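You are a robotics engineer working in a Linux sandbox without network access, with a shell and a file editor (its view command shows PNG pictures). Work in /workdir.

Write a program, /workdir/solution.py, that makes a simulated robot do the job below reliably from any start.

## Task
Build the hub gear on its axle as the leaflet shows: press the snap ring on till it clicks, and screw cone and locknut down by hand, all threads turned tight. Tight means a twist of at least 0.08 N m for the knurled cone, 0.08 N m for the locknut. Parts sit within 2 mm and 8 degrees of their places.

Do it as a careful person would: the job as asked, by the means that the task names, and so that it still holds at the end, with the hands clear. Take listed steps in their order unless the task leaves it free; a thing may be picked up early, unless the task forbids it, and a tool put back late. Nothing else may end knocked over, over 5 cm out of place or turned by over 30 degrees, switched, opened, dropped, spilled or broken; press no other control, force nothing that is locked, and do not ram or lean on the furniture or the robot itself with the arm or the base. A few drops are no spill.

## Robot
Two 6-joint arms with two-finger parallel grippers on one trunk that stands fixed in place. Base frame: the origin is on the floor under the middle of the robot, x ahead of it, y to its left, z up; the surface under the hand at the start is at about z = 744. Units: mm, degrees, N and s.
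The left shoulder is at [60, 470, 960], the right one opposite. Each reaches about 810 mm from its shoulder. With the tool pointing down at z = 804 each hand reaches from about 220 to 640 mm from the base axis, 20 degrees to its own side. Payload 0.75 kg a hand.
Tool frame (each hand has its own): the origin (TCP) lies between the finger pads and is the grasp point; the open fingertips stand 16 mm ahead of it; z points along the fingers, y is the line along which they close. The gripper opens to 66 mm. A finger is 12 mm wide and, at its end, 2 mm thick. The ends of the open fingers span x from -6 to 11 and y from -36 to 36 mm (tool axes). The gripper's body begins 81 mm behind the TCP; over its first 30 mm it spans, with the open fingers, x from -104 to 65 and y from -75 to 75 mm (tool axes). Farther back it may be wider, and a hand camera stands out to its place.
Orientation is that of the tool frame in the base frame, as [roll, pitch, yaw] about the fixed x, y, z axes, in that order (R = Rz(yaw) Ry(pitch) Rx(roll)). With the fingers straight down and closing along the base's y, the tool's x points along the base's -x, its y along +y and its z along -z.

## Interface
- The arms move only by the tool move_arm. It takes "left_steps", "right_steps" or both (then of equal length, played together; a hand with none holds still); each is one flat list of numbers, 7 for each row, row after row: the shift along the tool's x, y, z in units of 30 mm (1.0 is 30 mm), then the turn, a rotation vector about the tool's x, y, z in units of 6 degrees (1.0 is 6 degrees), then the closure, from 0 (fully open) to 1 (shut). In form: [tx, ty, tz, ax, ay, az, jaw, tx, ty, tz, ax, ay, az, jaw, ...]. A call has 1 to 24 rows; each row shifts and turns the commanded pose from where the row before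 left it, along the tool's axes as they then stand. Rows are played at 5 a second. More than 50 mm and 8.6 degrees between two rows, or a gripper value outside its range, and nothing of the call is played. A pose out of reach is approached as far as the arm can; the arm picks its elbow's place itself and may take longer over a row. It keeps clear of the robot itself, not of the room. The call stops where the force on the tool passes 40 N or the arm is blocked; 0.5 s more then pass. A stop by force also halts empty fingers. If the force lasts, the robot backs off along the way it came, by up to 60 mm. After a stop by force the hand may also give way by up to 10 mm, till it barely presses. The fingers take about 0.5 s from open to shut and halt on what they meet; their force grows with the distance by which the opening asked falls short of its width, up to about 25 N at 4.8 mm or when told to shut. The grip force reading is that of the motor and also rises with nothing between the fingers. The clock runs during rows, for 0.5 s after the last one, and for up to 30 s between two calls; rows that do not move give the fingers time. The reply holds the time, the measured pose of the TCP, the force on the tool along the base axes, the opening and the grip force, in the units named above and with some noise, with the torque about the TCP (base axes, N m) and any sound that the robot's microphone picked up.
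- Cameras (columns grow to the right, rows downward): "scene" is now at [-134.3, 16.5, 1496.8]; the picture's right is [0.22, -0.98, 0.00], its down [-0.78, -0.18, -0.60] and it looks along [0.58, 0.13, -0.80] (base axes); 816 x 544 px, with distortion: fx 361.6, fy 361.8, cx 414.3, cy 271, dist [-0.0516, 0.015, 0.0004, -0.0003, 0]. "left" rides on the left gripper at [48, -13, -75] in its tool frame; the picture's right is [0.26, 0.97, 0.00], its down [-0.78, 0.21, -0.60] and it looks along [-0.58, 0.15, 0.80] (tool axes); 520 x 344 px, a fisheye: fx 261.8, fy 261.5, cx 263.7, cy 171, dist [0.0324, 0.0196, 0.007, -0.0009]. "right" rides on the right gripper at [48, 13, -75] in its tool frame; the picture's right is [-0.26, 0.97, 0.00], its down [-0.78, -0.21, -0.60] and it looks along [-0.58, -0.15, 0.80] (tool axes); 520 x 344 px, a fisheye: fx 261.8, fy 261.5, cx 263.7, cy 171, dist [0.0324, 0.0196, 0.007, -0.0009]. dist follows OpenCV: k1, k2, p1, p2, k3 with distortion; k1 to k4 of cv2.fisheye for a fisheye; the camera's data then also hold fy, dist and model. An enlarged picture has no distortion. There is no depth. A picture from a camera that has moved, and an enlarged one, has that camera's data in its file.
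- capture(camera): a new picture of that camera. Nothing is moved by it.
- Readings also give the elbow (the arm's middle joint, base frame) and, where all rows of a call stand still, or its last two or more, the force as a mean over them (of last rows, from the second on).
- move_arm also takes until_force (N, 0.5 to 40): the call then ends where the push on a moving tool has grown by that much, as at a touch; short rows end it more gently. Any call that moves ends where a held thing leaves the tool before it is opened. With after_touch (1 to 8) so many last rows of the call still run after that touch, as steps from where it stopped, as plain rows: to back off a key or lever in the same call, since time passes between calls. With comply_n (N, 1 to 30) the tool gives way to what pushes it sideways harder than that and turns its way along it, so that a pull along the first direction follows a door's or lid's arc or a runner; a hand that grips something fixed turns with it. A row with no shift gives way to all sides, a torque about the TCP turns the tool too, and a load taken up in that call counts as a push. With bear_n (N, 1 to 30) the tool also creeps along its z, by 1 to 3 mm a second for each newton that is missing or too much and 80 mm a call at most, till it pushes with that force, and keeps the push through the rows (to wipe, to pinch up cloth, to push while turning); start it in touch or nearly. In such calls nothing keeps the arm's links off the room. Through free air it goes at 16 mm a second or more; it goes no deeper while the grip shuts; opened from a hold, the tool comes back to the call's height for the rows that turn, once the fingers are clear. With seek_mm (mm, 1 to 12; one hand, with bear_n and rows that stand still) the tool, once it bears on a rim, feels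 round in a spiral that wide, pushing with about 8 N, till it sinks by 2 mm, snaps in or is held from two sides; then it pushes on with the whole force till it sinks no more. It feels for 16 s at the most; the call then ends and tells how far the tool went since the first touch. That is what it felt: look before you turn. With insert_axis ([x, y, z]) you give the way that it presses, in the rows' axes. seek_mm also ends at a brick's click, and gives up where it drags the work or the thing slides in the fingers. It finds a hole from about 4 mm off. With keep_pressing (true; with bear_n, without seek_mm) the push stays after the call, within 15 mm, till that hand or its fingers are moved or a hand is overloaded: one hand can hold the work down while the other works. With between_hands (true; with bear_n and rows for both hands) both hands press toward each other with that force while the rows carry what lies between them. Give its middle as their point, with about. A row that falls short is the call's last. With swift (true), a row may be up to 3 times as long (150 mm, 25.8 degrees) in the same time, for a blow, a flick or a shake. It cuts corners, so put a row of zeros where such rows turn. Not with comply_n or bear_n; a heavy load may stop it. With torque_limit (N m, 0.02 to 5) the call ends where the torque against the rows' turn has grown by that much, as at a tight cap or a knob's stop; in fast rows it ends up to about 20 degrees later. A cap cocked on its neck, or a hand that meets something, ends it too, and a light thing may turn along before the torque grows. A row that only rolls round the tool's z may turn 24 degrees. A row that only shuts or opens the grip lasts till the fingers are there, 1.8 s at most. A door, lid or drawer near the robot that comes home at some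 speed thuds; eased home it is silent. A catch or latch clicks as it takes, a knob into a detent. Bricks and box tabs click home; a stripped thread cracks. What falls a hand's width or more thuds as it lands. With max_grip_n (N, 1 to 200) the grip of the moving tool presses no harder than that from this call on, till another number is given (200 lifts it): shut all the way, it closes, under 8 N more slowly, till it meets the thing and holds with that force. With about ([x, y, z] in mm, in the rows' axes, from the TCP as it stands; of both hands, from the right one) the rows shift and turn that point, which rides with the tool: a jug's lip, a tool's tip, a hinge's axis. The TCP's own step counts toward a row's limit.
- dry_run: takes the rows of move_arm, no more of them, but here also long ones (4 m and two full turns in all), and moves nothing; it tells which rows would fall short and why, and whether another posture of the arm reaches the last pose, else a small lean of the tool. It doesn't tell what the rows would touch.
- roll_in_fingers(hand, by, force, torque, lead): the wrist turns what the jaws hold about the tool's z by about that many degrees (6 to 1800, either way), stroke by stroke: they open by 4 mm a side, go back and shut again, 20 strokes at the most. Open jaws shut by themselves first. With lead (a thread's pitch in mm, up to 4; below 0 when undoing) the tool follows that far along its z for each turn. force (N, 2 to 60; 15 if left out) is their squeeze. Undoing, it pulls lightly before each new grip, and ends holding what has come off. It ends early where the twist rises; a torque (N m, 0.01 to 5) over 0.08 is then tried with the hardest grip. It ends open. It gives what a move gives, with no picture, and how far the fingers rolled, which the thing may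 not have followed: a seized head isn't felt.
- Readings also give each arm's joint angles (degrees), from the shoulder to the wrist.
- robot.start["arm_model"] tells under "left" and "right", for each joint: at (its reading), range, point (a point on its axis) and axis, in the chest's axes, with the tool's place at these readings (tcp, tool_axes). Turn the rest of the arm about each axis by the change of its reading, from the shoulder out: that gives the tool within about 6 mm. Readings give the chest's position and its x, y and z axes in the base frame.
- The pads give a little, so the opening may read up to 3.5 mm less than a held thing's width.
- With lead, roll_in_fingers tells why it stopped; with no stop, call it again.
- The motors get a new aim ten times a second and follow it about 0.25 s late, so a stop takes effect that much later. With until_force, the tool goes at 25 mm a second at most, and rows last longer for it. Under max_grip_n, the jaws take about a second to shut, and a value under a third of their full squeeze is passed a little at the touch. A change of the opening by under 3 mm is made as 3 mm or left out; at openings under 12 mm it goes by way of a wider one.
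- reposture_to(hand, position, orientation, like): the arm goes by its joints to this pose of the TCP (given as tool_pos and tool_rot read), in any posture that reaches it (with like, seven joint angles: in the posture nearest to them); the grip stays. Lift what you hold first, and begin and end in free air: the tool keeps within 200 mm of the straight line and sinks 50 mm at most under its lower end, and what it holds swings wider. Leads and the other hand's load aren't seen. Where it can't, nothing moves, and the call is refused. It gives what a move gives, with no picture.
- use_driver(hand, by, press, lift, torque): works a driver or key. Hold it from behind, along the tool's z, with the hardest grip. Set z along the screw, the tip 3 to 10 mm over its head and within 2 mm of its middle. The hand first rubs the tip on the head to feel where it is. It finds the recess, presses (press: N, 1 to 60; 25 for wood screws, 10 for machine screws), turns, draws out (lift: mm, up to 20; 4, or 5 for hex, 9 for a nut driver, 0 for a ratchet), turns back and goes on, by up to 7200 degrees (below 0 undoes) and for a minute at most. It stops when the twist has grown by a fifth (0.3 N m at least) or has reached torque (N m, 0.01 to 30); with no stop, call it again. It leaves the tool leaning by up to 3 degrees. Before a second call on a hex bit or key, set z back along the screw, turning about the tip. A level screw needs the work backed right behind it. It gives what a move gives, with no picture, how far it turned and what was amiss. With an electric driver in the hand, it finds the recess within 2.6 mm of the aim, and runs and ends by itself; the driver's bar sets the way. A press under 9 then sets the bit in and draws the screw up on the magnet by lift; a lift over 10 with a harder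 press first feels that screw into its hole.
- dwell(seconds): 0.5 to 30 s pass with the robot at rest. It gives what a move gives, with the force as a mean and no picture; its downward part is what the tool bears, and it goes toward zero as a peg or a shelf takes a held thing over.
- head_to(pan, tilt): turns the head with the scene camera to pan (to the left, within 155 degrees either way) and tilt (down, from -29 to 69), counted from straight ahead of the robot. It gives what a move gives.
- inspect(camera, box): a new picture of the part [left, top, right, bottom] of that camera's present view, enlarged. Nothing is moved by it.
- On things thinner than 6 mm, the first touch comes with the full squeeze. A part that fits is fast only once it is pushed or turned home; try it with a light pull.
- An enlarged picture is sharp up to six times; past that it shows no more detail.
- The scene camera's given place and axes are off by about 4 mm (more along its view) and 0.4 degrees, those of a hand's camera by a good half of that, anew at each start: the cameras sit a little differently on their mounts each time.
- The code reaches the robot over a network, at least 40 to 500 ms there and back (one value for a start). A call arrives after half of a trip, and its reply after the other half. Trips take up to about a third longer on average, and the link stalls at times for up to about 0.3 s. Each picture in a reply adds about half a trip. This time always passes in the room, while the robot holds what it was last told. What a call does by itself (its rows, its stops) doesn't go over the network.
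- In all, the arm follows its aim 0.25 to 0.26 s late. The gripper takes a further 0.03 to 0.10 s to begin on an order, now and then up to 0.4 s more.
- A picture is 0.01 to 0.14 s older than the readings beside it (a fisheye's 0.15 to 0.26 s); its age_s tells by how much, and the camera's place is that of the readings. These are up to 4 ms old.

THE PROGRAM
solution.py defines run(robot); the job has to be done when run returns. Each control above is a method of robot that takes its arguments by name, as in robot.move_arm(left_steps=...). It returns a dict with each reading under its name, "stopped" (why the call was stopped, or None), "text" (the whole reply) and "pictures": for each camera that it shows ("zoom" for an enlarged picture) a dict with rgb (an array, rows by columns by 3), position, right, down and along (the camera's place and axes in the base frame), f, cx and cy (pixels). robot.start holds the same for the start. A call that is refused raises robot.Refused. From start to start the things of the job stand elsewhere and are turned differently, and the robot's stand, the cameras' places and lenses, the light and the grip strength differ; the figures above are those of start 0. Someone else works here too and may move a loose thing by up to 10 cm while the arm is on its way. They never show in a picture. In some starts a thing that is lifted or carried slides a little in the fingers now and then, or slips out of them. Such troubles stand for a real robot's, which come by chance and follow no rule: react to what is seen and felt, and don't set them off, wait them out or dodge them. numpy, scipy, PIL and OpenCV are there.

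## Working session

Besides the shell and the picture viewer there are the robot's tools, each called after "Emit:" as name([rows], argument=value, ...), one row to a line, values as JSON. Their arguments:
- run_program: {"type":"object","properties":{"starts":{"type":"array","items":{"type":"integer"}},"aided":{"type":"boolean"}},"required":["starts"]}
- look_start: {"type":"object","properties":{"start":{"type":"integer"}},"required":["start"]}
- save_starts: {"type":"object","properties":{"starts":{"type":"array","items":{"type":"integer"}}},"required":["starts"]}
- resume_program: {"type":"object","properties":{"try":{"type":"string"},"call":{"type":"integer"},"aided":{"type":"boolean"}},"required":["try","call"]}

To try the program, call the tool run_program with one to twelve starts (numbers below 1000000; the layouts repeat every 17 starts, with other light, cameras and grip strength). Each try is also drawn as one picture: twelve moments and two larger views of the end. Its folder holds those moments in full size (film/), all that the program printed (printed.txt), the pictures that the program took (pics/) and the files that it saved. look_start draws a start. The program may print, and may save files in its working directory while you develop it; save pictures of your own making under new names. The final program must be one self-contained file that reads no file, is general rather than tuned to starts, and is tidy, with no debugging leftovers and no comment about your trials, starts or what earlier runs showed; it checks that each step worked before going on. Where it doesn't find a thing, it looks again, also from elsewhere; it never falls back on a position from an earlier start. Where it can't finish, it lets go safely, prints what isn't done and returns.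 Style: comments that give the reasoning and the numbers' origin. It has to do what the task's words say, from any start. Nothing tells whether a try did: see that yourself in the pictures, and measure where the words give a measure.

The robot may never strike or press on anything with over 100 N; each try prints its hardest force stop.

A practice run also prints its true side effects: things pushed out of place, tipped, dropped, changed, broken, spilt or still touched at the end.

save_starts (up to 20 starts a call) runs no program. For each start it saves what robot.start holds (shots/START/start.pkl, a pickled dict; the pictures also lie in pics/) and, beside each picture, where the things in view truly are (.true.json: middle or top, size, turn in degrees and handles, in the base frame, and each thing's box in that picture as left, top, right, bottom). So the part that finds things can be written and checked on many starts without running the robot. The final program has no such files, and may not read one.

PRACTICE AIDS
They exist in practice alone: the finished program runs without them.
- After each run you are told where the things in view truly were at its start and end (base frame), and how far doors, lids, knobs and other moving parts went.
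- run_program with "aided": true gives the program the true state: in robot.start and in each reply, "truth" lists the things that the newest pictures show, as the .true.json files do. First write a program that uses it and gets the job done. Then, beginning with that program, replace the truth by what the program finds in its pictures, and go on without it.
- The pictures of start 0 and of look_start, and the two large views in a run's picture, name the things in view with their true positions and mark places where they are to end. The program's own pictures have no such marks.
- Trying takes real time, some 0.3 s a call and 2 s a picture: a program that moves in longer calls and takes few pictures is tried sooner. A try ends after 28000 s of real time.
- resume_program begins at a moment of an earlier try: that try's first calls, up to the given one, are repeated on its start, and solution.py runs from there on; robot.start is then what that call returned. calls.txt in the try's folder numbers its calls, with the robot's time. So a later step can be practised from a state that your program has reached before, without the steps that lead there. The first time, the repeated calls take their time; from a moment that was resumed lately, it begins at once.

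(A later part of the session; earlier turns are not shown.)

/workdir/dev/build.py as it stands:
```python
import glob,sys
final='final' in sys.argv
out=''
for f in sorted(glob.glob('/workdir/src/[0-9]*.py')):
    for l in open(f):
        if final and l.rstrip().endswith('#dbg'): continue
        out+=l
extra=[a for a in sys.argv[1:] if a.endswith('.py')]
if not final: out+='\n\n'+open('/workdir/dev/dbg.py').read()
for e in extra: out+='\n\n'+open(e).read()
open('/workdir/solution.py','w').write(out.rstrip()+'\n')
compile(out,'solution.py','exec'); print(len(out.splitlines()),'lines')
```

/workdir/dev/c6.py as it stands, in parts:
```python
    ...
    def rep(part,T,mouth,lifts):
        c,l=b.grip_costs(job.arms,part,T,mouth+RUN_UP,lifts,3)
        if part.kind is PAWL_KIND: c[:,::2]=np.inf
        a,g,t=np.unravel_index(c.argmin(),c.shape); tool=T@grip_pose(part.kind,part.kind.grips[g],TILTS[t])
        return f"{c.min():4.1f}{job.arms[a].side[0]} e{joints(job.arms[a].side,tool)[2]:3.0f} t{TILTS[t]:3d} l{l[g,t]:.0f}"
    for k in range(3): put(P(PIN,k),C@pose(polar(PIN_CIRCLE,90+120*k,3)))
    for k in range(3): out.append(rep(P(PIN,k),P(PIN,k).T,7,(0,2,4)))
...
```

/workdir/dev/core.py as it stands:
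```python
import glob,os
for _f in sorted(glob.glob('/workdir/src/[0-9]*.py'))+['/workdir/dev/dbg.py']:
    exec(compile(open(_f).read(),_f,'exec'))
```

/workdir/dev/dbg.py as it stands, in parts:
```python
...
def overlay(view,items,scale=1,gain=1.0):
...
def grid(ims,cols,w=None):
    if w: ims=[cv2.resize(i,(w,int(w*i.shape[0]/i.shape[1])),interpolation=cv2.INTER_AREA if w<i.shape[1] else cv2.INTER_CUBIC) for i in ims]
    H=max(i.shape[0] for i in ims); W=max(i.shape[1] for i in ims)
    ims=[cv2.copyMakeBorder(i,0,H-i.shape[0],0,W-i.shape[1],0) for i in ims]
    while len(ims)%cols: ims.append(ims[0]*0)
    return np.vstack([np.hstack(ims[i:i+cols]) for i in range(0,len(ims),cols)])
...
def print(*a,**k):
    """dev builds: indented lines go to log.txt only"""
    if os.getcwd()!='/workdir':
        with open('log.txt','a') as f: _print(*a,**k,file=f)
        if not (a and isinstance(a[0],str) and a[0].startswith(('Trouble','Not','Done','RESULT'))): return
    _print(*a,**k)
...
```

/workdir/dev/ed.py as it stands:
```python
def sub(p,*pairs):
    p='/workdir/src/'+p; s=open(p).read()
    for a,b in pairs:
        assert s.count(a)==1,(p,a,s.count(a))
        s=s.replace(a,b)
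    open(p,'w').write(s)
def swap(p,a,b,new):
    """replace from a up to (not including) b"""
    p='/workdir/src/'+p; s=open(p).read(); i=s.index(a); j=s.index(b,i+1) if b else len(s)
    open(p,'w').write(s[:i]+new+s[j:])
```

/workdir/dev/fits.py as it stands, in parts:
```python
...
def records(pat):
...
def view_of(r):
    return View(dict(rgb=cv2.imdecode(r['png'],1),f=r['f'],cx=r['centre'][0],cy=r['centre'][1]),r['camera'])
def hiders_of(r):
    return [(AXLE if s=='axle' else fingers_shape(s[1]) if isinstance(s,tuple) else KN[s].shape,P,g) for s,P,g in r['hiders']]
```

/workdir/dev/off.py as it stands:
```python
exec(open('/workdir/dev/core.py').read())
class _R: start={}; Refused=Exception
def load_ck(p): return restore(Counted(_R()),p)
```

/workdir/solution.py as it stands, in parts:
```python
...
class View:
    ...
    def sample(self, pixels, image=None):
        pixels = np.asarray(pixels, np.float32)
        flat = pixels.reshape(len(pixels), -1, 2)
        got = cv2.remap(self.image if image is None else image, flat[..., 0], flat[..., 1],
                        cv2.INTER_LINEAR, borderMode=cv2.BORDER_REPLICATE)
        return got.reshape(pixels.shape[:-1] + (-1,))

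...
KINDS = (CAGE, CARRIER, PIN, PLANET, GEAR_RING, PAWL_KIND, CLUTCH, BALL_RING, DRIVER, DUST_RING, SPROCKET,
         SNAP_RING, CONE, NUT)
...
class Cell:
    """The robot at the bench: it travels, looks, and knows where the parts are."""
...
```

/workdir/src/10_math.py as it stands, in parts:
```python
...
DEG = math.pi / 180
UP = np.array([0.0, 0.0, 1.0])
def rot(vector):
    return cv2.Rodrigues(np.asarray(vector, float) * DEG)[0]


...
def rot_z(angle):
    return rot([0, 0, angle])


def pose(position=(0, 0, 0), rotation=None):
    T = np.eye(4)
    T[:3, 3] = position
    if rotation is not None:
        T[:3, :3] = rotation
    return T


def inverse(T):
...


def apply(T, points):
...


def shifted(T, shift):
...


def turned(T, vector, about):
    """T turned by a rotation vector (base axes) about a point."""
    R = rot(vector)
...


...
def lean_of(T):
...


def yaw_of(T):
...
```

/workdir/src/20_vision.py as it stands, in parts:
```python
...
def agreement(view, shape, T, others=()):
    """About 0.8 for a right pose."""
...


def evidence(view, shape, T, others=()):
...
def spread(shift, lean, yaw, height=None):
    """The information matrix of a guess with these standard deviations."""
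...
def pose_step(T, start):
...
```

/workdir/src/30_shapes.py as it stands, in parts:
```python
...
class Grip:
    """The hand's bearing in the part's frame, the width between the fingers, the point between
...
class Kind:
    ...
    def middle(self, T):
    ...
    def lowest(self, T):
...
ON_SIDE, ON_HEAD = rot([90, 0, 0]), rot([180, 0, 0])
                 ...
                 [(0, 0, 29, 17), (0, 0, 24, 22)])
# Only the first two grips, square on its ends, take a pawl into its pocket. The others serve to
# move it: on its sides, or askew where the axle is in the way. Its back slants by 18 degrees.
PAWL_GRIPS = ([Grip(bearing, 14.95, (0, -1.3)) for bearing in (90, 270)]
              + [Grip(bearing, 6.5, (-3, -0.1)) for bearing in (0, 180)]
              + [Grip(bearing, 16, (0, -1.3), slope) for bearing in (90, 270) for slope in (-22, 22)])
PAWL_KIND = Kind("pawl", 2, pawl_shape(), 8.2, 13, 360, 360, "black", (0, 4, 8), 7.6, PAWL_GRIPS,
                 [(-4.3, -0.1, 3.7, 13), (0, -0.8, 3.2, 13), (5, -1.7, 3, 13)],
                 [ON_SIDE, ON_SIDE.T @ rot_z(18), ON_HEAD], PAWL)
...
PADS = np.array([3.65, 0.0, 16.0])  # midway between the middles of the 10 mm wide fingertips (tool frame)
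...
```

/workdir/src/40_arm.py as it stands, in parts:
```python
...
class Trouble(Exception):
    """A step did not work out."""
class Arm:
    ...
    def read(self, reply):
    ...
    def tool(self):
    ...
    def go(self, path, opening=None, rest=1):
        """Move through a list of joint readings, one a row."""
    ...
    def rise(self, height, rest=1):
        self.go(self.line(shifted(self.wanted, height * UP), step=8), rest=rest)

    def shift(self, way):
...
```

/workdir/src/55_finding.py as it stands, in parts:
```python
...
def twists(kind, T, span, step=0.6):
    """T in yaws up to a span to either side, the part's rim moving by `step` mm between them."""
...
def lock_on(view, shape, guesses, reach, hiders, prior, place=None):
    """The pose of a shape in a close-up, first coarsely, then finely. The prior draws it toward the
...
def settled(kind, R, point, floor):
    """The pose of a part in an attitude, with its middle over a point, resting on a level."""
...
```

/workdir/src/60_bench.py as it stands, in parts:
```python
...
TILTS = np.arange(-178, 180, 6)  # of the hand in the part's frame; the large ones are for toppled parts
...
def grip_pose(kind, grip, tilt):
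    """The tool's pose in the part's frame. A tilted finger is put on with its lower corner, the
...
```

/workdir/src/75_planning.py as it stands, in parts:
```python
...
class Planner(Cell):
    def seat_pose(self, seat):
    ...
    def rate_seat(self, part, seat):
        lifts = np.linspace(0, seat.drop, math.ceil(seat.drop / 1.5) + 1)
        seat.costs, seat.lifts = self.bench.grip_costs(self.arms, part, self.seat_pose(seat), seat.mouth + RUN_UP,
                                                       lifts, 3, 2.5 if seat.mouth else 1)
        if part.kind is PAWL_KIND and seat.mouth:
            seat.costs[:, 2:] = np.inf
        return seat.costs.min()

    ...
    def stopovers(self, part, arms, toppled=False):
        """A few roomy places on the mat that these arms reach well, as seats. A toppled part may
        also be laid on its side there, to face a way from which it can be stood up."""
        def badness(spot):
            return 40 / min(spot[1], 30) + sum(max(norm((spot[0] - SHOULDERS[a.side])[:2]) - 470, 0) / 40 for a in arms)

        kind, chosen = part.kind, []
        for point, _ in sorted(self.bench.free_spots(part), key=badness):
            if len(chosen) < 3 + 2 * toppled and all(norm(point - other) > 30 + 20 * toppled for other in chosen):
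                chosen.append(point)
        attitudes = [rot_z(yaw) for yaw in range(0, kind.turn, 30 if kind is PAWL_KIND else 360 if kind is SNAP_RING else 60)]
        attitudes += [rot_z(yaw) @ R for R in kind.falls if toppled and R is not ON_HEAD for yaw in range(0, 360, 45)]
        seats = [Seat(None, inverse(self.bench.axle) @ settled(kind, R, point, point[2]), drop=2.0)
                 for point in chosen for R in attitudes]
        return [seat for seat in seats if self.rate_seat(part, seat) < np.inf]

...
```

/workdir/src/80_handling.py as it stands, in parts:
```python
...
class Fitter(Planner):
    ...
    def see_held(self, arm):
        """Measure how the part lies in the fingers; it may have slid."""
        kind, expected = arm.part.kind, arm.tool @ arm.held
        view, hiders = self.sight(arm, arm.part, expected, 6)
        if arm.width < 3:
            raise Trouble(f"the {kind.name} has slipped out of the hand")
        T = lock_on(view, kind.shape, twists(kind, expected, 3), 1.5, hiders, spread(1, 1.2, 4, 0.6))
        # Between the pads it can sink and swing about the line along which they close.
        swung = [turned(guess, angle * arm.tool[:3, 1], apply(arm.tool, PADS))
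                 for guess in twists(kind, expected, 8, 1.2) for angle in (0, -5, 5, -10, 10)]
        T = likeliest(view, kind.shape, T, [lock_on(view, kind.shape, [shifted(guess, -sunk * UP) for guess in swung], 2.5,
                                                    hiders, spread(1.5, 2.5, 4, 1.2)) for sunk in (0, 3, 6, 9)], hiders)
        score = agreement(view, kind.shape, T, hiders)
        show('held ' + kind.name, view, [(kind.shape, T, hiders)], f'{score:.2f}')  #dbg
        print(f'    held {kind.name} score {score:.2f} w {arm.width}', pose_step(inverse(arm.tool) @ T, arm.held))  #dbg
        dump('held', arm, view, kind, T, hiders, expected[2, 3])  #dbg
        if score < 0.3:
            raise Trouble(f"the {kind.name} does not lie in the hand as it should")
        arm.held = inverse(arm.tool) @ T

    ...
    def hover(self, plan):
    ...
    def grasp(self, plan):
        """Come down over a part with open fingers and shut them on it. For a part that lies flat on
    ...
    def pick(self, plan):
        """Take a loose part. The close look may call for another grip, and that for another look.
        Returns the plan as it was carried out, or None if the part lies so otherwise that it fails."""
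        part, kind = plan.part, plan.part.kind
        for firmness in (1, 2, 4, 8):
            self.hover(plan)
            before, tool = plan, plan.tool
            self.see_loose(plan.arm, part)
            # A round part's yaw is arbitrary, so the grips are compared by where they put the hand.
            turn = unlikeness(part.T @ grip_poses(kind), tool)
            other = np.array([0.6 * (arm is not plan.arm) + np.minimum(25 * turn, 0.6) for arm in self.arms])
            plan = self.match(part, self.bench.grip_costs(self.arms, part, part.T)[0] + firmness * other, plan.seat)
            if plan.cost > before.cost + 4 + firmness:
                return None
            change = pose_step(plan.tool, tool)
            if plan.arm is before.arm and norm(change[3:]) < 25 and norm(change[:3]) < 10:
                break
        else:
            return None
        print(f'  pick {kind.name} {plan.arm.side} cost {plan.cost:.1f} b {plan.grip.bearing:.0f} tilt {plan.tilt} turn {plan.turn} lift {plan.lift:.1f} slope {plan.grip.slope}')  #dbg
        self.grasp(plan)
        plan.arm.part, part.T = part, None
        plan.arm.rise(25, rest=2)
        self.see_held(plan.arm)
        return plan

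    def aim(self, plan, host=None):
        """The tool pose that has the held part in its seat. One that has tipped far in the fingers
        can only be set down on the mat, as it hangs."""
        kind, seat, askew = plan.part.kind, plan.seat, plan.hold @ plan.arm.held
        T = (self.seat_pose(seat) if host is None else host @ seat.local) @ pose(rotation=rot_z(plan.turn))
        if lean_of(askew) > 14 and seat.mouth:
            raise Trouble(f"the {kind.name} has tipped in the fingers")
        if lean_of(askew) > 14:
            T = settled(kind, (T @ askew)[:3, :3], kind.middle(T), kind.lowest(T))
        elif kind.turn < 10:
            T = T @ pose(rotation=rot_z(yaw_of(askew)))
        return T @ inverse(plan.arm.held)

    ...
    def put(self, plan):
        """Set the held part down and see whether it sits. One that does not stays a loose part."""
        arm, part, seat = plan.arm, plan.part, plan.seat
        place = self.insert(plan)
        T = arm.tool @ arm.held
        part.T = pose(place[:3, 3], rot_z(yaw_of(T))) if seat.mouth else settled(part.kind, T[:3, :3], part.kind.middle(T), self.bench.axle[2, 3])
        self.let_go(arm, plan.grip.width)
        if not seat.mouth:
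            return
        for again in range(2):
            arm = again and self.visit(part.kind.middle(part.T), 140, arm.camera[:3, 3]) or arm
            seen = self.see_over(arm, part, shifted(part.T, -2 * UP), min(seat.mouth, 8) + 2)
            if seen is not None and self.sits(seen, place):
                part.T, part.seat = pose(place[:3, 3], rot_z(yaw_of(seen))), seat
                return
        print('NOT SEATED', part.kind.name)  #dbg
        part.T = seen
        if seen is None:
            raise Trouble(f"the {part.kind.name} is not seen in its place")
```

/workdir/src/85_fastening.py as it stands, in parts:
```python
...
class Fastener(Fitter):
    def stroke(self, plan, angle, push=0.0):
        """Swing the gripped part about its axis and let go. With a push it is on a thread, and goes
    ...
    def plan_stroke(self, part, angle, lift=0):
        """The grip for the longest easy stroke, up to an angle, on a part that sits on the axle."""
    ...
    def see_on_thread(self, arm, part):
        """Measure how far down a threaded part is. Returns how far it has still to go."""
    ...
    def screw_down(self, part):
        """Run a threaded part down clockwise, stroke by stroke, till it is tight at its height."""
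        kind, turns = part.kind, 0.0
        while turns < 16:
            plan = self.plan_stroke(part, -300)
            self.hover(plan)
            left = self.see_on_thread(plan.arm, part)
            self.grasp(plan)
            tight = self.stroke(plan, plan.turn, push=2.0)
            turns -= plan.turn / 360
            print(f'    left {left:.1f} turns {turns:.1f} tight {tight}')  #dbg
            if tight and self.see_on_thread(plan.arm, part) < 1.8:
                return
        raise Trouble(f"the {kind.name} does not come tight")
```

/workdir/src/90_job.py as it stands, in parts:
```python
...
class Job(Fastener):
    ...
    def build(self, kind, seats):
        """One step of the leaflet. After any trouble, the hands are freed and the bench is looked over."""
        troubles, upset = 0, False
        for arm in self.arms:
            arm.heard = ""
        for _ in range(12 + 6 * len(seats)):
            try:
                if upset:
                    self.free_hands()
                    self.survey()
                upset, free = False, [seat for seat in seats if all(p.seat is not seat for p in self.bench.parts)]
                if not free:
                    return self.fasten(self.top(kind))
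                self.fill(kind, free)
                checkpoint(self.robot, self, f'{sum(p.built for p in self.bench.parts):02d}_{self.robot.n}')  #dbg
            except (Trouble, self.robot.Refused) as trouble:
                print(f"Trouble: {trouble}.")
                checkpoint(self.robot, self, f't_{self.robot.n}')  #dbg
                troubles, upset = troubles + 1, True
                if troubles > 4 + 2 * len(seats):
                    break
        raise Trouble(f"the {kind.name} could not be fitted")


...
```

View /tmp/m.png

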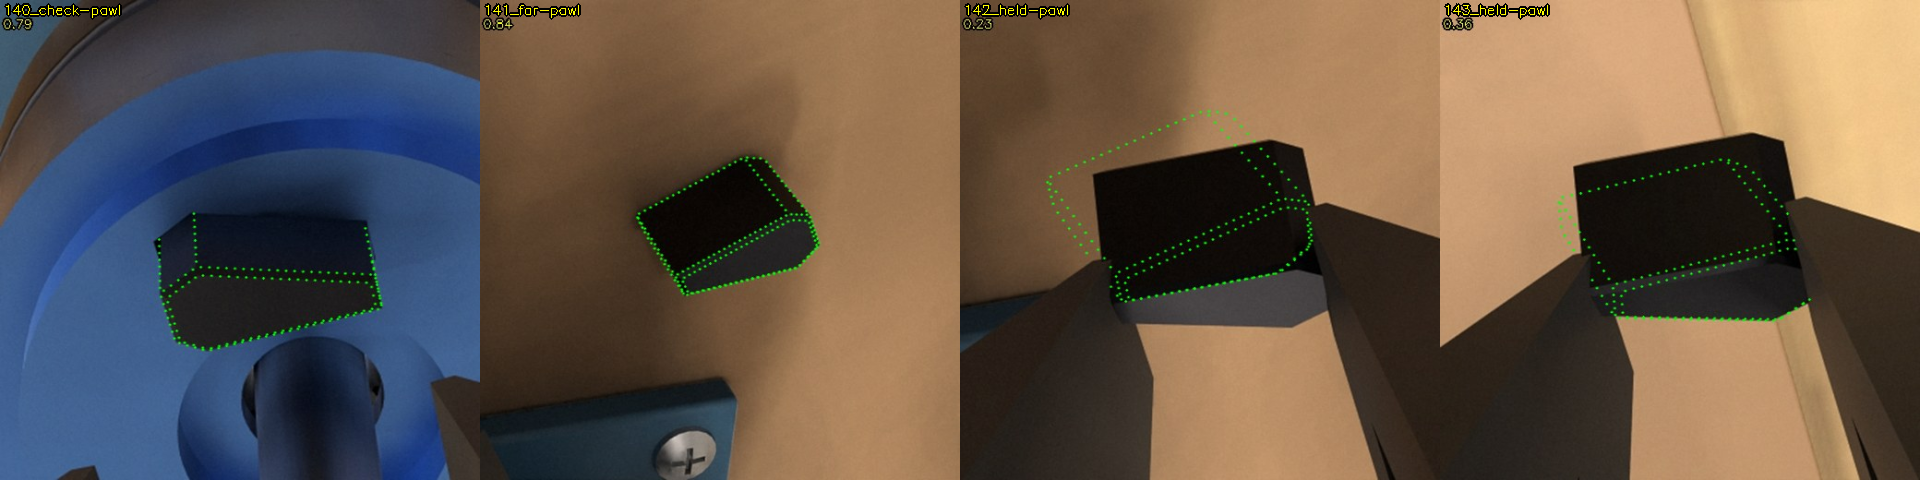

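```bash
cd /workdir; grep -n -A8 "def hand_rotation" src/*.py | cut -c1-200; cat > dev/p11.py <<'E'
exec(open('/workdir/dev/off.py').read())
job=load_ck('runs/049_start37/ck/t_932.pkl')
part=[p for p in job.bench.parts if p.kind is PAWL_KIND and not p.built][0]
st=job.stopovers(part,[job.arms[1]],True)
for s in st:
    T=job.seat_pose(s)
    if 80<lean_of(T)<100 and T[0,3]>400 and -260<T[1,3]<-230:
        print(T[:3,3].round(),T[2,:3].round(1),round(yaw_of(T)),[ (g,int(TILTS[np.isfinite(s.costs[:,g]).any(0)].min()),int(TILTS[np.isfinite(s.costs[:,g]).any(0)].max())) for g in range(8) if np.isfinite(s.costs[:,g]).any()])
E
python3 dev/p11.py | cut -c1-330
```

```text
src/50_calibration.py:11:def hand_rotation(bearing, tilt, roll=0.0, sideways=0.0):
src/50_calibration.py-12-    """Fingers down, then swung by tilt toward the bearing. With no roll the camera trails."""
src/50_calibration.py-13-    return rot_z(bearing) @ rot([sideways, 0, 0]) @ rot_y(180 - tilt) @ rot_z(roll)
src/50_calibration.py-14-
src/50_calibration.py-15-
src/50_calibration.py-16-def viewpoint(arm, R, point, distance):
src/50_calibration.py-17-    """The tool pose from which the camera sees a point between the fingertips, so far away."""
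src/50_calibration.py-18-    eye = arm.mount()[:3, 3]
src/50_calibration.py-19-    return pose(point - R @ (eye + distance * unit(PADS - eye)), R)
[ 413. -238.  748.] [0. 1. 0.] 0 [(0, -130, -52), (1, 56, 140), (4, -130, -52), (5, -130, -46), (6, 56, 134), (7, 62, 134)]
[ 408. -240.  748.] [0. 1. 0.] 45 [(0, -130, -46), (1, 56, 140), (4, -130, -46), (5, -130, -52), (6, 56, 140), (7, 56, 140)]
[ 407. -245.  748.] [0. 1. 0.] 90 [(0, -130, -52), (1, 50, 140), (4, -130, -52), (5, -130, -106), (6, 50, 134), (7, 56, 140)]
[ 408. -249.  748.] [0. 1. 0.] 135 [(0, -106, -58), (1, 74, 128), (4, -130, -106), (5, -124, -46), (6, 50, 128), (7, 50, 134)]
[ 413. -251.  748.] [0. 1. 0.] 180 [(0, -124, -46), (1, 50, 134), (4, -124, -46), (5, -124, -46), (6, 50, 134), (7, 50, 128)]
[ 418. -249.  748.] [0. 1. 0.] -135 [(0, -124, -40), (1, 50, 134), (4, -124, -40), (5, -124, -40), (6, 50, 128), (7, 50, 134)]
[ 420. -245.  748.] [0. 1. 0.] -90 [(0, -130, -40), (1, 50, 128), (4, -124, -40), (5, -130, -46), (6, 50, 74), (7, 50, 128)]
[ 418. -240.  748.] [0. 1. 0.] -45 [(0, -106, -52), (1, 74, 122), (4, -130, -46), (5, -130, -52), (6, 56, 134), (7, 50, 74)]
[ 413. -251.  747.] [-0.3 -1.   0. ] 18 [(0, 80, 98), (1, -100, -82), (4, 74, 92), (5, 86, 110), (6, -106, -88), (7, -94, -70)]
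[ 418. -249.  747.] [-0.3 -1.   0. ] 63 [(0, 80, 98), (1, -100, -82), (4, 74, 92), (5, 86, 110), (6, -106, -88), (7, -94, -70)]
[ 420. -245.  747.] [-0.3 -1.   0. ] 108 [(0, 80, 98), (1, -100, -82), (4, 74, 92), (5, 86, 110), (6, -106, -88), (7, -94, -70)]
[ 418. -240.  747.] [-0.3 -1.   0. ] 153 [(0, 80, 80), (1, -100, -82), (5, 86, 110), (6, -106, -88), (7, -94, -70)]
[ 413. -238.  747.] [-0.3 -1.   0. ] -162 [(0, 86, 98), (1, -100, -88), (4, 74, 92), (6, -106, -88), (7, -94, -70)]
[ 408. -240.  747.] [-0.3 -1.   0. ] -117 [(0, 80, 98), (1, -100, -82), (4, 74, 92), (5, 86, 110), (6, -106, -88), (7, -88, -76)]
[ 407. -245.  747.] [-0.3 -1.   0. ] -72 [(0, 80, 98), (4, 74, 92), (5, 86, 104), (6, -106, -88), (7, -94, -70)]
[ 408. -249.  747.] [-0.3 -1.   0. ] -27 [(0, 80, 98), (1, -100, -82), (4, 74, 92), (5, 86, 110), (6, -106, -88), (7, -94, -70)]
```

```bash
cd /workdir; for f in runs/0[34]*/log.txt; do grep -H -B400 "^STOPPED.*left the tool" $f | grep -E "  pick |  stroke |STOPPED|  held |approach|attempt" | awk -v f=$f '{sub(/^[^ ]*log.txt[-:]/,""); if ($1=="pick"||$1=="stroke") {p=$0; n=""} else if ($1=="STOPPED") print f, substr(p,1,50), "|", n, "|", substr($0,9,22); else n=n substr($1,1,2) " "}'; done | cut -c1-200
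```

```text
runs/045_start30/log.txt   pick dust ring right cost 2.5 b 96 tilt 8 turn 2 | ap he  | stopped in row 15 (rig
runs/045_start31/log.txt   pick ball cage left cost 5.3 b 264 tilt 2 turn 1 | ap he  | stopped in row 16 (lef
runs/045_start31/log.txt   pick snap ring left cost 7.2 b 294 tilt 26 turn  | ap he  | stopped in row 5 (left
runs/047_start30/log.txt   pick knurled cone right cost 2.5 b 18 tilt 14 tu | ap  | stopped in row 6 (righ
runs/049_start31/log.txt   stroke locknut left by -300 tilt -4 cost 2.1 | ap  | stopped in row 20 (lef
runs/049_start31/log.txt   stroke locknut left by -300 tilt -4 cost 1.9 | ap  | stopped in row 16 (lef
runs/049_start41/log.txt   stroke locknut right by -60 tilt -16 cost 2.4 | ap  | stopped in row 6 (righ
runs/049_start42/log.txt   pick three-lug sprocket right cost 3.8 b 443 til | ap he  | stopped in row 12 (rig
```

```bash
cd /workdir; for s in 31 41; do echo == $s; awk '/choose locknut/{p=1} p' runs/049_start$s/log.txt | grep -v -E "^(left|right|rig|lef)|approach|redo" | cut -c1-210 | head -70; done
```

```text
== 31
  choose locknut direct 3.1 pick 1.4 seat 1.7 lean 0
    loose locknut score 0.76 lean 0 [-0.33 -0.3  -0.72] [369.91  31.14 744.31]
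  pick locknut left cost 3.1 b 330 tilt 8 turn 60 lift 0.0 slope 0
    shut: miss [0.2 0.3 0.4] 
    shut: width 16.0 of 17
    held locknut score 0.81 w 16.0 [-0.14 -0.09  0.02 -0.19 -0.21 -0.56]
    held locknut score 0.76 w 16.0 [0.43 0.   2.45 0.09 0.23 0.77]
    stand 0.93 n 144 [-0.46  0.05  0.4  -0.11  0.05 -0.  ]
    sink 2:0.0 -2:1.7 [0.12 0.08]
    attempt 0: above -0.4 lift 0.0 mouth 3
    held locknut score 0.81 w 16.0 [-0.14  0.05  0.17 -0.2   0.38 -0.16]
    check locknut score 0.82 [0.17 0.16 1.82 0.04 0.2  0.08]
== checkpoint 20_1175 call 1175
  stroke locknut left by -300 tilt -4 cost 3.1
    check locknut score 0.83 [-0.29  0.1   2.7   0.22  0.78  0.2 ]
    shut: miss [ 0.4   0.71 -0.24] 
    shut: width 16.0 of 17
    twists 0.08 0.05 0.08 0.05 0.09 0.09 0.09 0.07 0.05 0.11 0.08 0.06 0.08 0.05 0.08 0.09 0.07 0.11 0.06 0.08 w 16.0  [ 0.88 -0.35 -0.4 ]
    left 6.1 turns 0.8 tight False
  stroke locknut left by -240 tilt 2 cost 1.8
    miss [-3.81 -7.09  8.62 -1.   -0.95 49.9 ]
    check locknut score 0.91 [ 0.14  0.01  2.56 -0.35  0.02 15.63]
    shut: miss [ 0.39  0.68 -1.02] 
    shut: width 16.0 of 17
    twists 0.05 0.09 0.11 0.12 0.04 0.06 0.05 0.05 0.04 0.1 0.05 0.1 0.05 0.07 0.04 0.09 w 16.0  [-0.23 -0.75 -0.77]
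    left 5.7 turns 1.5 tight False
  stroke locknut left by -300 tilt -4 cost 2.1
    check locknut score 0.90 [-0.21  0.47  2.22 -0.07  0.22  0.05]
    shut: miss [ 0.91  1.18 -0.29] 
    shut: width 16.0 of 17
    twists 0.04 0.07 0.07 0.05 0.01 0.07 0.03 0.08 0.06 0.08 0.06 0.04 0.08 0.09 0.09 0.09 0.07 0.04 0.07 0.06 w 16.0  [ 1.05 -2.59 -0.14]
STOPPED stopped in row 20 (left hand): the held thing left the tool; the commanded pose is now the measured one time_s: 1695.8
Trouble: the left arm was stopped: stopped in row 20 (left hand): the held thing left the tool; the commanded pose is now the measured one.
== checkpoint t_1275 call 1275
    miss [ 0.91 -1.12 14.34 -1.15 -0.98 -0.45]
   lost []
   missing []
  stroke locknut left by -240 tilt 2 cost 1.9
    check locknut score 0.87 [ 0.09  0.12  2.73 -0.16 -0.09 32.  ]
    shut: miss [ 0.03 -0.46 -0.03] 
    shut: width 16.0 of 17
    twists 0.09 0.07 0.07 0.07 0.08 0.12 0.1 0.06 0.06 0.07 0.1 0.06 0.03 0.05 0.05 0.04 w 16.0  [ 0.27  0.64 -0.72]
    left 4.6 turns 0.7 tight False
  stroke locknut left by -300 tilt -4 cost 1.9
    check locknut score 0.84 [-0.32  0.48  2.55  0.3   0.17  0.19]
    shut: miss [ 1.03 -0.04  1.64] 
    shut: width 16.0 of 17
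    twists 0.08 0.07 0.08 0.05 0.07 0.03 0.04 0.02 0.06 0.05 0.1 0.07 0.04 0.04 0.04 -0.01 0.02 0.04 0.08 0.01 w 16.0  [ 0.56 -0.8   0.  ]
STOPPED stopped in row 16 (left hand): the held thing left the tool; the commanded pose is now the measured one time_s: 1780.6
Trouble: the left arm was stopped: stopped in row 16 (left hand): the held thing left the tool; the commanded pose is now the measured one.
== checkpoint t_1350 call 1350
   lost []
   missing []
  stroke locknut left by -240 tilt 2 cost 1.9
    check locknut score 0.88 [  0.17  -0.23   3.    -0.56  -0.31 -14.38]
    shut: miss [0.27 0.7  0.57] 
    shut: width 16.0 of 17
    twists 0.09 0.05 0.04 0.08 0.07 0.08 0.08 0.05 0.04 0.05 0.03 0.06 0.06 0.08 0.11 0.1 w 16.0  [-0.39 -0.34 -0.73]
    left 4.2 turns 0.7 tight False
  stroke locknut left by -240 tilt 2 cost 1.8
    check locknut score 0.91 [-0.21 -0.18  2.16 -0.3  -0.15  0.34]
    shut: miss [-0.28 -0.4  -0.59] 
    shut: width 16.0 of 17
    twists 0.08 0.07 0.07 0.04 0.09 0.09 0.06 0.03 0.05 0.06 0.07 0.09 0.05 0.09 0.08 0.07 w 16.0  [ 0.83  0.59 -0.78]
    left 3.3 turns 1.3 tight False
  stroke locknut left by -240 tilt 2 cost 1.8
    check locknut score 0.91 [-0.18 -0.    2.51 -0.2   0.01  0.74]
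    shut: miss [0.17 0.45 0.5 ] 
    shut: width 16.0 of 17
    twists 0.05 0.07 0.09 0.04 0.07 0.06 0.04 0.07 0.07 0.06 0.03 0.08 0.06 0.07 0.11 0.04 w 16.0  [-0.75 -0.29 -0.78]
== 41
  choose locknut direct 4.3 pick 1.1 seat 2.4 lean 0
    loose locknut score 0.83 lean 0 [ 0.22  0.15 -1.07] [ 406.19 -122.65  744.3 ]
  pick locknut right cost 4.2 b 270 tilt 20 turn 240 lift 0.0 slope 0
    shut: miss [1.07 1.02 0.14] 
    shut: width 16.2 of 17
    held locknut score 0.78 w 16.2 [-0.31  0.19 -0.07 -0.11  0.11 -0.54]
    held locknut score 0.79 w 16.2 [ 0.1  -0.03  0.13  0.11  0.03  0.34]
    stand 0.85 n 125 [-0.46  0.04  0.18  0.1   0.07  0.18]
    sink 2:0.0 -2:2.0 [-0.05 -0.08]
    attempt 0: above -0.3 lift 0.0 mouth 3
    held locknut score 0.83 w 16.2 [ 0.07 -0.08 -0.02  0.15  0.38 -0.15]
    check locknut score 0.85 [ 0.15 -0.15  1.7  -0.15  0.18  0.03]
== checkpoint 20_1580 call 1580
  stroke locknut right by -60 tilt 20 cost 2.4
    check locknut score 0.87 [-0.28 -0.3   2.88 -0.04  0.11  0.06]
    shut: miss [-0.42 -1.21  1.12] 
    shut: width 16.2 of 17
    twists 0.02 0.04 0.04 0.0 w 16.2  [ 0.73 -0.47 -0.08]
    left 6.1 turns 0.2 tight False
  stroke locknut right by -60 tilt 20 cost 2.5
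    check locknut score 0.87 [-0.2  -0.13  2.39 -0.04  0.04  0.04]
    shut: miss [ 0.66 -0.59  0.52] 
    shut: width 16.2 of 17
    twists 0.09 0.04 0.07 0.02 w 16.2  [ 1.04 -1.2   0.12]
    left 5.4 turns 0.3 tight False
  stroke locknut right by -60 tilt 20 cost 2.4
    check locknut score 0.87 [-0.27 -0.41  2.95 -0.02  0.12 -0.4 ]
    shut: miss [-0.61  1.29  0.67] 
    shut: width 16.2 of 17
    twists 0.02 0.05 0.06 0.01 w 16.2  [ 1.24 -2.21 -0.01]
    left 5.4 turns 0.5 tight False
  stroke locknut right by -60 tilt 20 cost 2.5
    check locknut score 0.87 [-0.17 -0.26  2.88 -0.09  0.18  0.49]
    shut: miss [ 0.49 -0.32  0.5 ] 
    shut: width 16.2 of 17
    twists 0.02 -0.01 0.05 0.05 w 16.2  [ 0.83 -1.19  0.33]
    left 5.3 turns 0.7 tight False
  stroke locknut right by -60 tilt 20 cost 2.4
    check locknut score 0.88 [-0.34 -0.28  2.81  0.07  0.04  0.1 ]
    shut: miss [ 0.75 -0.01 -0.01] 
    shut: width 16.2 of 17
    twists 0.0 0.05 0.06 0.0 w 16.2  [ 1.37 -1.6   0.24]
    left 5.1 turns 0.8 tight False
  stroke locknut right by -60 tilt 20 cost 2.4
    check locknut score 0.89 [ 0.1  -0.34  2.94 -0.08  0.09 -0.15]
    shut: miss [ 1.21 -0.14 -0.85] 
    shut: width 16.2 of 17
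    twists -0.01 0.02 0.03 0.02 w 16.2  [ 1.11 -1.71 -0.08]
    left 5.0 turns 1.0 tight False
  stroke locknut right by -60 tilt 20 cost 2.5
    check locknut score 0.88 [-0.22 -0.18  2.8  -0.08  0.18  0.26]
    shut: miss [0.71 0.52 1.08] 
    shut: width 16.2 of 17
    twists 0.01 0.05 0.04 0.05 w 16.2  [ 1.53 -2.3   0.23]
    left 4.8 turns 1.2 tight False
  stroke locknut right by -60 tilt 20 cost 2.4
    check locknut score 0.87 [-0.26 -0.07  2.72  0.01  0.01  0.17]
    shut: miss [ 1.47 -0.17 -0.98] 
    shut: width 16.2 of 17
    twists 0.04 0.0 0.08 0.03 w 16.2  [ 1.66 -1.83  0.24]
    left 4.5 turns 1.3 tight False
  stroke locknut right by -60 tilt 20 cost 2.4
    check locknut score 0.88 [-0.24 -0.35  2.99 -0.05  0.06  0.04]
    shut: miss [-0.48 -1.39 -2.52] 
    shut: width 16.2 of 17
    twists 0.01 0.05 0.06 0.04 w 16.2  [ 0.28 -0.1   0.01]
    left 4.5 turns 1.5 tight False
  stroke locknut right by -60 tilt -16 cost 2.4
    check locknut score 0.86 [ 0.42 -0.01  2.78  0.01 -0.17  0.17]
    shut: miss [-0.61  0.68  0.41] 
```

```bash
cd /workdir; grep -n -B7 -A6 "Trouble" runs/049_start41/log.txt | grep -v -E "^[0-9]*-(left|right|rig|lef)" | cut -c1-210 | tail -48; grep -c "stroke locknut" runs/049_start*/log.txt
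```

```text
678-    redo [-1.8  0.3 -2.3] [-1.6 -0.1 -0.5] [-1.1 -0.8  0.5]
679-    approach [-1.9  1.1  2.2] [-2.7  0.3 -2.7] [ 0.4 -0.4 -0.6] [ 1.3 -0.7  1.8] elbow 46 [-0.08 -0.14  1.  ]
680-    shut: miss [1.48 0.34 1.77] 
681-    approach [-1.   2.8  2.5] [-0.5  1.7  1.2] [-0.   0.8  0.8] [ 0.1 -0.3  0.5] elbow 48 [-0.08 -0.14  1.  ]
682-    shut: miss [ 0.26 -0.18  0.49] 
683-    shut: width 16.2 of 17
684-    twists -0.02 -0.01 0.01 0.0 0.04 0.0 -0.01 -0.02 w 16.2  [ 1.54 -2.04  0.4 ]
685:Trouble: a pose is out of reach.
686-== checkpoint t_1874 call 1874
687-   lost []
688-   missing []
689-  stroke locknut right by -120 tilt -28 cost 3.6
690-    check locknut score 0.81 [-0.19  0.01  2.99 -0.51  0.19  0.43]
691-    redo [-0.3  2.   2.4] [-1.1  1.4  1.3] [-1.2  0.5 -0.4]
--
812:Trouble: the right arm was stopped: stopped in row 6 (right hand): the held thing left the tool; the commanded pose is now the measured one.
813-== checkpoint t_2178 call 2178
814-   lost []
815-   missing []
816-  stroke locknut right by -120 tilt 20 cost 2.9
817-    check locknut score 0.86 [ -0.2   -0.65   2.21   0.02  -0.07 -17.39]
818-    approach [-1.1 -2.   0.1] [-1.2 -0.7 -0.3] [-0.6  0.1 -0.6] [0.9 0.4 1.4] elbow 49 [-0.07 -0.14  1.  ]
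819-    shut: miss [0.41 0.87 1.38] 
820-    shut: width 16.2 of 17
821-    twists 0.02 0.04 0.0 0.07 0.07 0.01 0.01 -0.01 w 16.2  [ 1.81 -3.34 -0.01]
822:Trouble: a pose is out of reach.
823-== checkpoint t_2214 call 2214
824-    miss [ -1.24  -2.64 -12.89  -0.77   0.82   0.04]
825-   lost []
826-   missing []
827-  stroke locknut right by -60 tilt 20 cost 2.4
828-    check locknut score 0.88 [-0.03 -0.28  1.9  -0.02 -0.09 -0.07]
runs/049_start31/log.txt:12
runs/049_start33/log.txt:11
runs/049_start35/log.txt:10
runs/049_start36/log.txt:10
runs/049_start37/log.txt:0
runs/049_start38/log.txt:9
runs/049_start39/log.txt:10
runs/049_start40/log.txt:10
runs/049_start41/log.txt:38
runs/049_start42/log.txt:0
```

```bash
cd /workdir; cat src/10_math.py | sed -n 20,94p; cat dev/fits.py | head -40; cat dev/x43.py
```

```text
def rot(vector):
    return cv2.Rodrigues(np.asarray(vector, float) * DEG)[0]


def rotvec(matrix):
    return Rotation.from_matrix(matrix).as_rotvec() / DEG


def rot_y(angle):
    return rot([0, angle, 0])


def rot_z(angle):
    return rot([0, 0, angle])


def pose(position=(0, 0, 0), rotation=None):
    T = np.eye(4)
    T[:3, 3] = position
    if rotation is not None:
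        T[:3, :3] = rotation
    return T


def inverse(T):
    return pose(-T[:3, :3].T @ T[:3, 3], T[:3, :3].T)


def apply(T, points):
    return np.asarray(points, float) @ T[:3, :3].T + T[:3, 3]


def shifted(T, shift):
    return pose(T[:3, 3] + shift, T[:3, :3])


def turned(T, vector, about):
    """T turned by a rotation vector (base axes) about a point."""
    R = rot(vector)
    return pose(about + R @ (T[:3, 3] - about), R @ T[:3, :3])


def unlikeness(poses, T):
    """About the square of the angle (in radians) by which each of the poses is turned from T."""
    return 3 - (poses[..., :3, :3] * T[:3, :3]).sum((-1, -2))


def unit(v):
    return v / (np.linalg.norm(v, axis=-1, keepdims=True) + 1e-12)


def norm(v):
    return float(np.linalg.norm(v))


def wrap(angle, period=360.0):
    return (angle + period / 2) % period - period / 2


def heading(v):
    return math.atan2(v[1], v[0]) / DEG


def polar(radius, angle, z=0.0):
    return np.array([radius * math.cos(angle * DEG), radius * math.sin(angle * DEG), z])


def lean_of(T):
    return math.acos(np.clip(T[2, 2], -1, 1)) / DEG


def yaw_of(T):
    return math.atan2(T[1, 0] - T[0, 1], T[0, 0] + T[1, 1]) / DEG


"""loads the fit dumps of runs; each record gets view, kind, hiders and the true z where it is known"""
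import glob,pickle,sys
exec(open('/workdir/dev/core.py').read())
KN={k.name:k for k in KINDS}
STACK={'planet carrier':[35],'planet pin':[38],'planet gear':[45],'gear ring':[45],'pawl':[62],'bronze clutch':[62],'ball ring':[62],'ball cage':[29,78],'sprocket driver':[76],'dust ring':[88],'three-lug sprocket':[91],'snap ring':[95.7],'knurled cone':[],'locknut':[]}
def records(pat):
    for d in sorted(glob.glob(f'/workdir/runs/{pat}')):
        try: f=open(d+'/fits.pkl','rb')
        except: continue
        rest=None; first=False; mat=744.0; n=0
        while True:
            try: r=pickle.load(f)
            except EOFError: break
            r['run']=d.split('/')[-1]; k=r['K']=KN[r['kind']]; r['z']=None; r['n']=n; n+=1
            if r['tag']=='loose':
                mat=r['truez']; opts=[0]+[p[4] for p in PEGS if p[0] is k][:1]
                z=min(opts,key=lambda o:abs(mat+o-r['T'][2,3]))
                rest=None
                if lean_of(r['T'])<2.5 and abs(mat+z-r['T'][2,3])<3.5: r['z']=mat+z; rest=r['z']-r['T'][2,3]
                first=True
            elif r['tag']=='held':
                if first and rest is not None: r['z']=r['truez']+rest
                first=False
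            elif STACK[k.name]:
                z=min(STACK[k.name],key=lambda o:abs(mat+o-r['T'][2,3]))
                if abs(mat+z-r['T'][2,3])<2.5: r['z']=mat+z
            yield r
def view_of(r):
    return View(dict(rgb=cv2.imdecode(r['png'],1),f=r['f'],cx=r['centre'][0],cy=r['centre'][1]),r['camera'])
def hiders_of(r):
    return [(AXLE if s=='axle' else fingers_shape(s[1]) if isinstance(s,tuple) else KN[s].shape,P,g) for s,P,g in r['hiders']]
def run(robot):
    robot=Counted(robot); job=restore(robot,'/workdir/runs/041_start26/ck/fcone.pkl')
    c=job.top(CONE); c.T[2,3]-=1
    try:
        for k,(kind,seats) in enumerate(job.steps()):
            if kind in (NUT,):
                job.build(kind,seats); checkpoint(robot,job,'f'+kind.name.split()[-1])
        for a in job.arms: job.park(a)
    except Trouble as t: print('Trouble',t)
```

```bash
cd /workdir; cat > /tmp/e.py <<'E'
exec(open('/workdir/dev/ed.py').read())
sub('30_shapes.py',
('''# Only the first two grips, square on its ends, take a pawl into its pocket. The others serve to
# move it: on its sides, or askew where the axle is in the way. Its back slants by 18 degrees.
''','''# Only the first two grips, square on its ends, take a pawl into its pocket. The others serve to
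# move it: on its sides, along its back (which slants by 18 degrees) when it lies on that, or
# sloping where the axle is in the way. From a sloping grip it squares up to the pads.
'''),
('''              + [Grip(bearing, 16, (0, -1.3), slope) for bearing in (90, 270) for slope in (-22, 22)])''',
'''              + [Grip(bearing, 15.9, (0, -1.3)) for bearing in (72, 252)]
              + [Grip(bearing, 16, (0, -1.3), slope) for slope in (-22, 22) for bearing in (90, 270)])'''))
sub('75_planning.py',
('''        if part.kind is PAWL_KIND and seat.mouth:
            seat.costs[:, 2:] = np.inf
''','''        if part.kind is PAWL_KIND:
            seat.costs[:, 6:] = seat.costs[:, [0, 1, 0, 1]]
            seat.costs[:, 2 if seat.mouth else 10:] = np.inf
'''),
('''        also be laid on its side there, to face a way from which it can be stood up."""''',
'''        also be laid on its side there, to face a way from which it can be stood up, or be stood
        up not quite: it rights itself from half of the lean at which it would fall."""'''),
('''        attitudes += [rot_z(yaw) @ R for R in kind.falls if toppled and R is not ON_HEAD for yaw in range(0, 360, 45)]
''','''        if toppled and kind is PAWL_KIND:
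            attitudes += [R @ rot([lean, 0, 0]) for R in attitudes for lean in (-10, 10)]
        attitudes += [rot_z(yaw) @ R for R in kind.falls if toppled and R is not ON_HEAD for yaw in range(0, 360, 45)]
'''))
sub('80_handling.py',
('''        T = lock_on(view, kind.shape, twists(kind, expected, 3), 1.5, hiders, spread(1, 1.2, 4, 0.6))
''','''        T = lock_on(view, kind.shape, twists(kind, expected, 3), 1.5, hiders, spread(1, 1.2, 4, 0.6))
        # The flat ends of a pawl tend to square up to the pads.
        pads, line, ends = apply(arm.tool, PADS), arm.tool[:3, 1], expected[:3, 0]
        starts = [expected] + [turned(expected, np.cross(ends, line) / (ends @ line) / DEG, pads)] * bool(
            kind is PAWL_KIND and 0.8 < abs(ends @ line) < 0.995)
'''),
('''        swung = [turned(guess, angle * arm.tool[:3, 1], apply(arm.tool, PADS))
                 for guess in twists(kind, expected, 8, 1.2) for angle in (0, -5, 5, -10, 10)]
''','''        swung = [turned(guess, angle * line, pads)
                 for start in starts for guess in twists(kind, start, 8, 1.2) for angle in (0, -5, 5, -10, 10)]
'''),
('''        self.see_held(plan.arm)
        return plan
''','''        self.see_held(plan.arm)
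        plan.grip = kind.grips[kind.grips.index(plan.grip) % 2] if plan.grip.slope else plan.grip
        return plan
'''),
('''        if lean_of(askew) > 14:
            T = settled(kind, (T @ askew)[:3, :3], kind.middle(T), kind.lowest(T))
        elif kind.turn < 10:
            T = T @ pose(rotation=rot_z(yaw_of(askew)))
''','''        spun = T @ pose(rotation=rot_z(yaw_of(askew)))
        if not seat.mouth:
            T = settled(kind, (T @ askew if lean_of(askew) > 14 else spun)[:3, :3], kind.middle(T), kind.lowest(T))
        elif kind.turn < 10:
            T = spun
'''),
('''        part.T = pose(place[:3, 3], rot_z(yaw_of(T))) if seat.mouth else settled(part.kind, T[:3, :3], part.kind.middle(T), self.bench.axle[2, 3])
''','''        R = rot_z(yaw_of(T)) if seat.mouth or lean_of(T) < 18 else T[:3, :3]
        part.T = pose(place[:3, 3], R) if seat.mouth else settled(part.kind, R, part.kind.middle(T), self.bench.axle[2, 3])
'''))
sub('40_arm.py',
('''        self.go(self.line(shifted(self.wanted, height * UP), step=8), rest=rest)
''','''        """Go straight up, as far as the arm reaches."""
        self.go([q for q in self.line(shifted(self.wanted, height * UP), step=8) if q[2] > 15], rest=rest)
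'''))
sub('85_fastening.py',
('''        """Run a threaded part down clockwise, stroke by stroke, till it is tight at its height."""
        kind, turns = part.kind, 0.0
        while turns < 16:
            plan = self.plan_stroke(part, -300)
            self.hover(plan)
            left = self.see_on_thread(plan.arm, part)
            self.grasp(plan)
            tight = self.stroke(plan, plan.turn, push=2.0)
            turns -= plan.turn / 360
            print(f'    left {left:.1f} turns {turns:.1f} tight {tight}')  #dbg
            if tight and self.see_on_thread(plan.arm, part) < 1.8:
                return
        raise Trouble(f"the {kind.name} does not come tight")
''','''        """Run a threaded part down clockwise, stroke by stroke, till it is tight at its height."""
        kind, turns = part.kind, 0.0
        while turns < 16:
            plan = self.plan_stroke(part, -300)
            self.hover(plan)
            left = self.see_on_thread(plan.arm, part)
            if left < part.left - 1:
                part.left, self.troubles = left, 0
            self.grasp(plan)
            tight = self.stroke(plan, plan.turn, push=2.0)
            turns -= plan.turn / 360
            print(f'    left {left:.1f} turns {turns:.1f} tight {tight}')  #dbg
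            if tight and self.see_on_thread(plan.arm, part) < 1.8:
                return
        raise Trouble(f"the {kind.name} does not come tight")
'''))
E
python3 /tmp/e.py; cat > dev/f20.py <<'E'
exec(open('/workdir/dev/fits.py').read())
ims=[]
for r in records('049_start37'):
    if r['tag']=='held' and r['kind']=='pawl': last=r; R=globals().setdefault('RS',[]); R.append(r)
r=RS[3]; view=view_of(r); hiders=hiders_of(r); kind=r['K']; tool=r['tool']
g=kind.grips[8]; print(g.slope,g.bearing)
expected=tool@inverse(grip_pose(kind,g,20))
T = lock_on(view, kind.shape, twists(kind, expected, 3), 1.5, hiders, spread(1, 1.2, 4, 0.6))
pads, line, ends = apply(tool, PADS), tool[:3, 1], expected[:3, 0]
starts = [expected] + [turned(expected, np.cross(ends, line) / (ends @ line) / DEG, pads)]
swung = [turned(guess, angle * line, pads) for start in starts for guess in twists(kind, start, 8, 1.2) for angle in (0, -5, 5, -10, 10)]
rv=[lock_on(view, kind.shape, [shifted(guess, -sunk * UP) for guess in swung], 2.5,hiders, spread(1.5, 2.5, 4, 1.2)) for sunk in (0, 3, 6, 9)]
for t in [T]+rv:
    print(agreement(view,kind.shape,t,hiders),evidence(view,kind.shape,t,hiders),pose_step(grip_pose(kind,kind.grips[0],20)@inverse(tool)@t,np.eye(4)))
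    ims.append(overlay(view,[(kind.shape,t,hiders)]))
cv2.imwrite('/tmp/m.png',grid(ims,5,380))
E
python3 dev/f20.py
```

```text
22 90
0.14068406968807 -17.16260105897301 [  3.03  -0.85  -0.32   0.56 -22.68  -3.4 ]
0.7596236476608638 84.59752551170338 [ 0.08 -0.83 -2.08 -0.22 -1.51 -5.51]
0.7139388152465178 81.18929266814061 [-0.05 -0.35 -2.62 -0.58  1.04 -3.19]
0.760600916935096 84.75975221122593 [ 0.09 -0.77 -2.14 -0.25 -1.53 -5.55]
0.25384725155817106 0.5424624697021183 [ 0.94  0.72 -5.12 -9.15 -0.2  -7.78]
```

View /tmp/m.png

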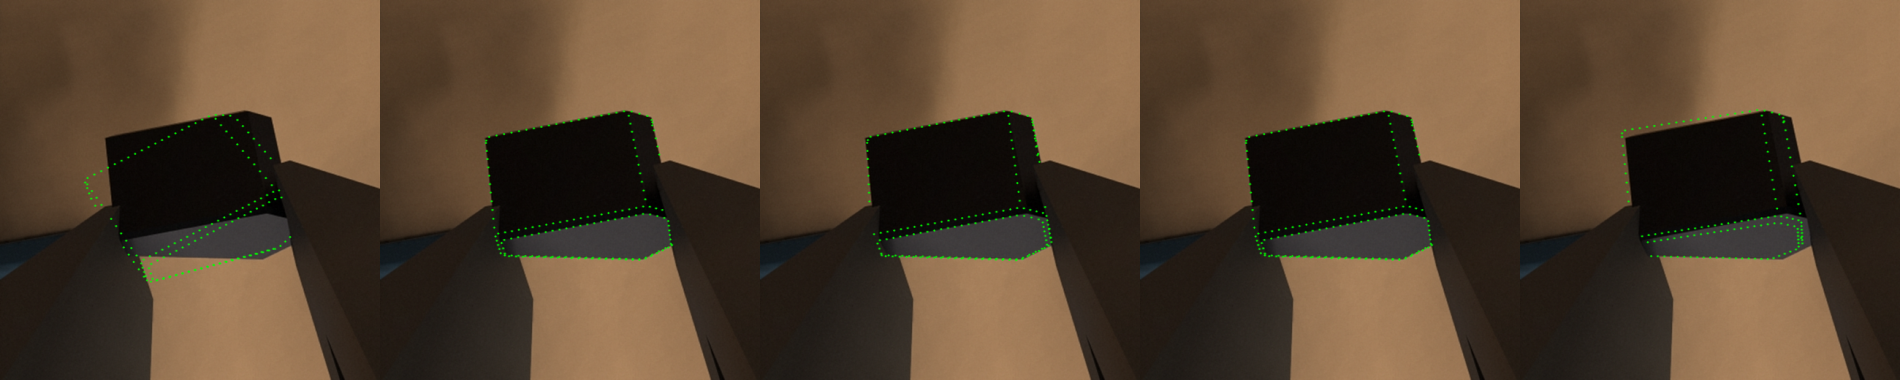

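```bash
cd /workdir; cat > /tmp/e.py <<'E'
exec(open('/workdir/dev/ed.py').read())
sub('85_fastening.py',
('''            if left < part.left - 1:
                part.left, self.troubles = left, 0
''',''))
sub('90_job.py',
('''        troubles, upset = 0, False
''','''        upset = False
'''),
('''range(12 + 6 * len(seats))''','''range(14 + 6 * len(seats))'''),
('''                troubles, upset = troubles + 1, True
                if troubles > 4 + 2 * len(seats):
                    break
''','''                upset = True
'''))
E
python3 /tmp/e.py; cat > dev/x50.py <<'E'
import random,re
_run=run
def run(robot):
    seed=int(re.search(r'start(\d+)',os.getcwd()).group(1)); rnd=random.Random(seed)
    todo=rnd.sample([k.name for k in KINDS],4)+[rnd.choice(['pawl','planet pin'])]
    print('RESULT drops',todo)
    travel=Cell.travel
    def dropping(self,arm,goal,opening=None,rest=2):
        if arm.part is None or arm.part.kind.name not in todo: return travel(self,arm,goal,opening,rest)
        name=arm.part.kind.name; todo.remove(name); go=arm.go
        def cut(path,opening=None,rest=1):
            del arm.go
            k=rnd.randrange(2,len(path))
            if k>2: go(path[:k-2],rest=0)
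            go(path[k-2:k+2],arm.width+8,rest=3)
            print('RESULT dropped',name,k,len(path),apply(inverse(self.bench.axle),apply(arm.tool,PADS)).round())
            arm.part=None
            raise Trouble('dropped')
        arm.go=cut
        travel(self,arm,goal,opening,rest)
    Cell.travel=dropping
    _run(robot)
E
python3 dev/build.py dev/x50.py && python3 -c "import ast;ast.parse(open('/workdir/solution.py').read())"
```

```text
2375 lines
```

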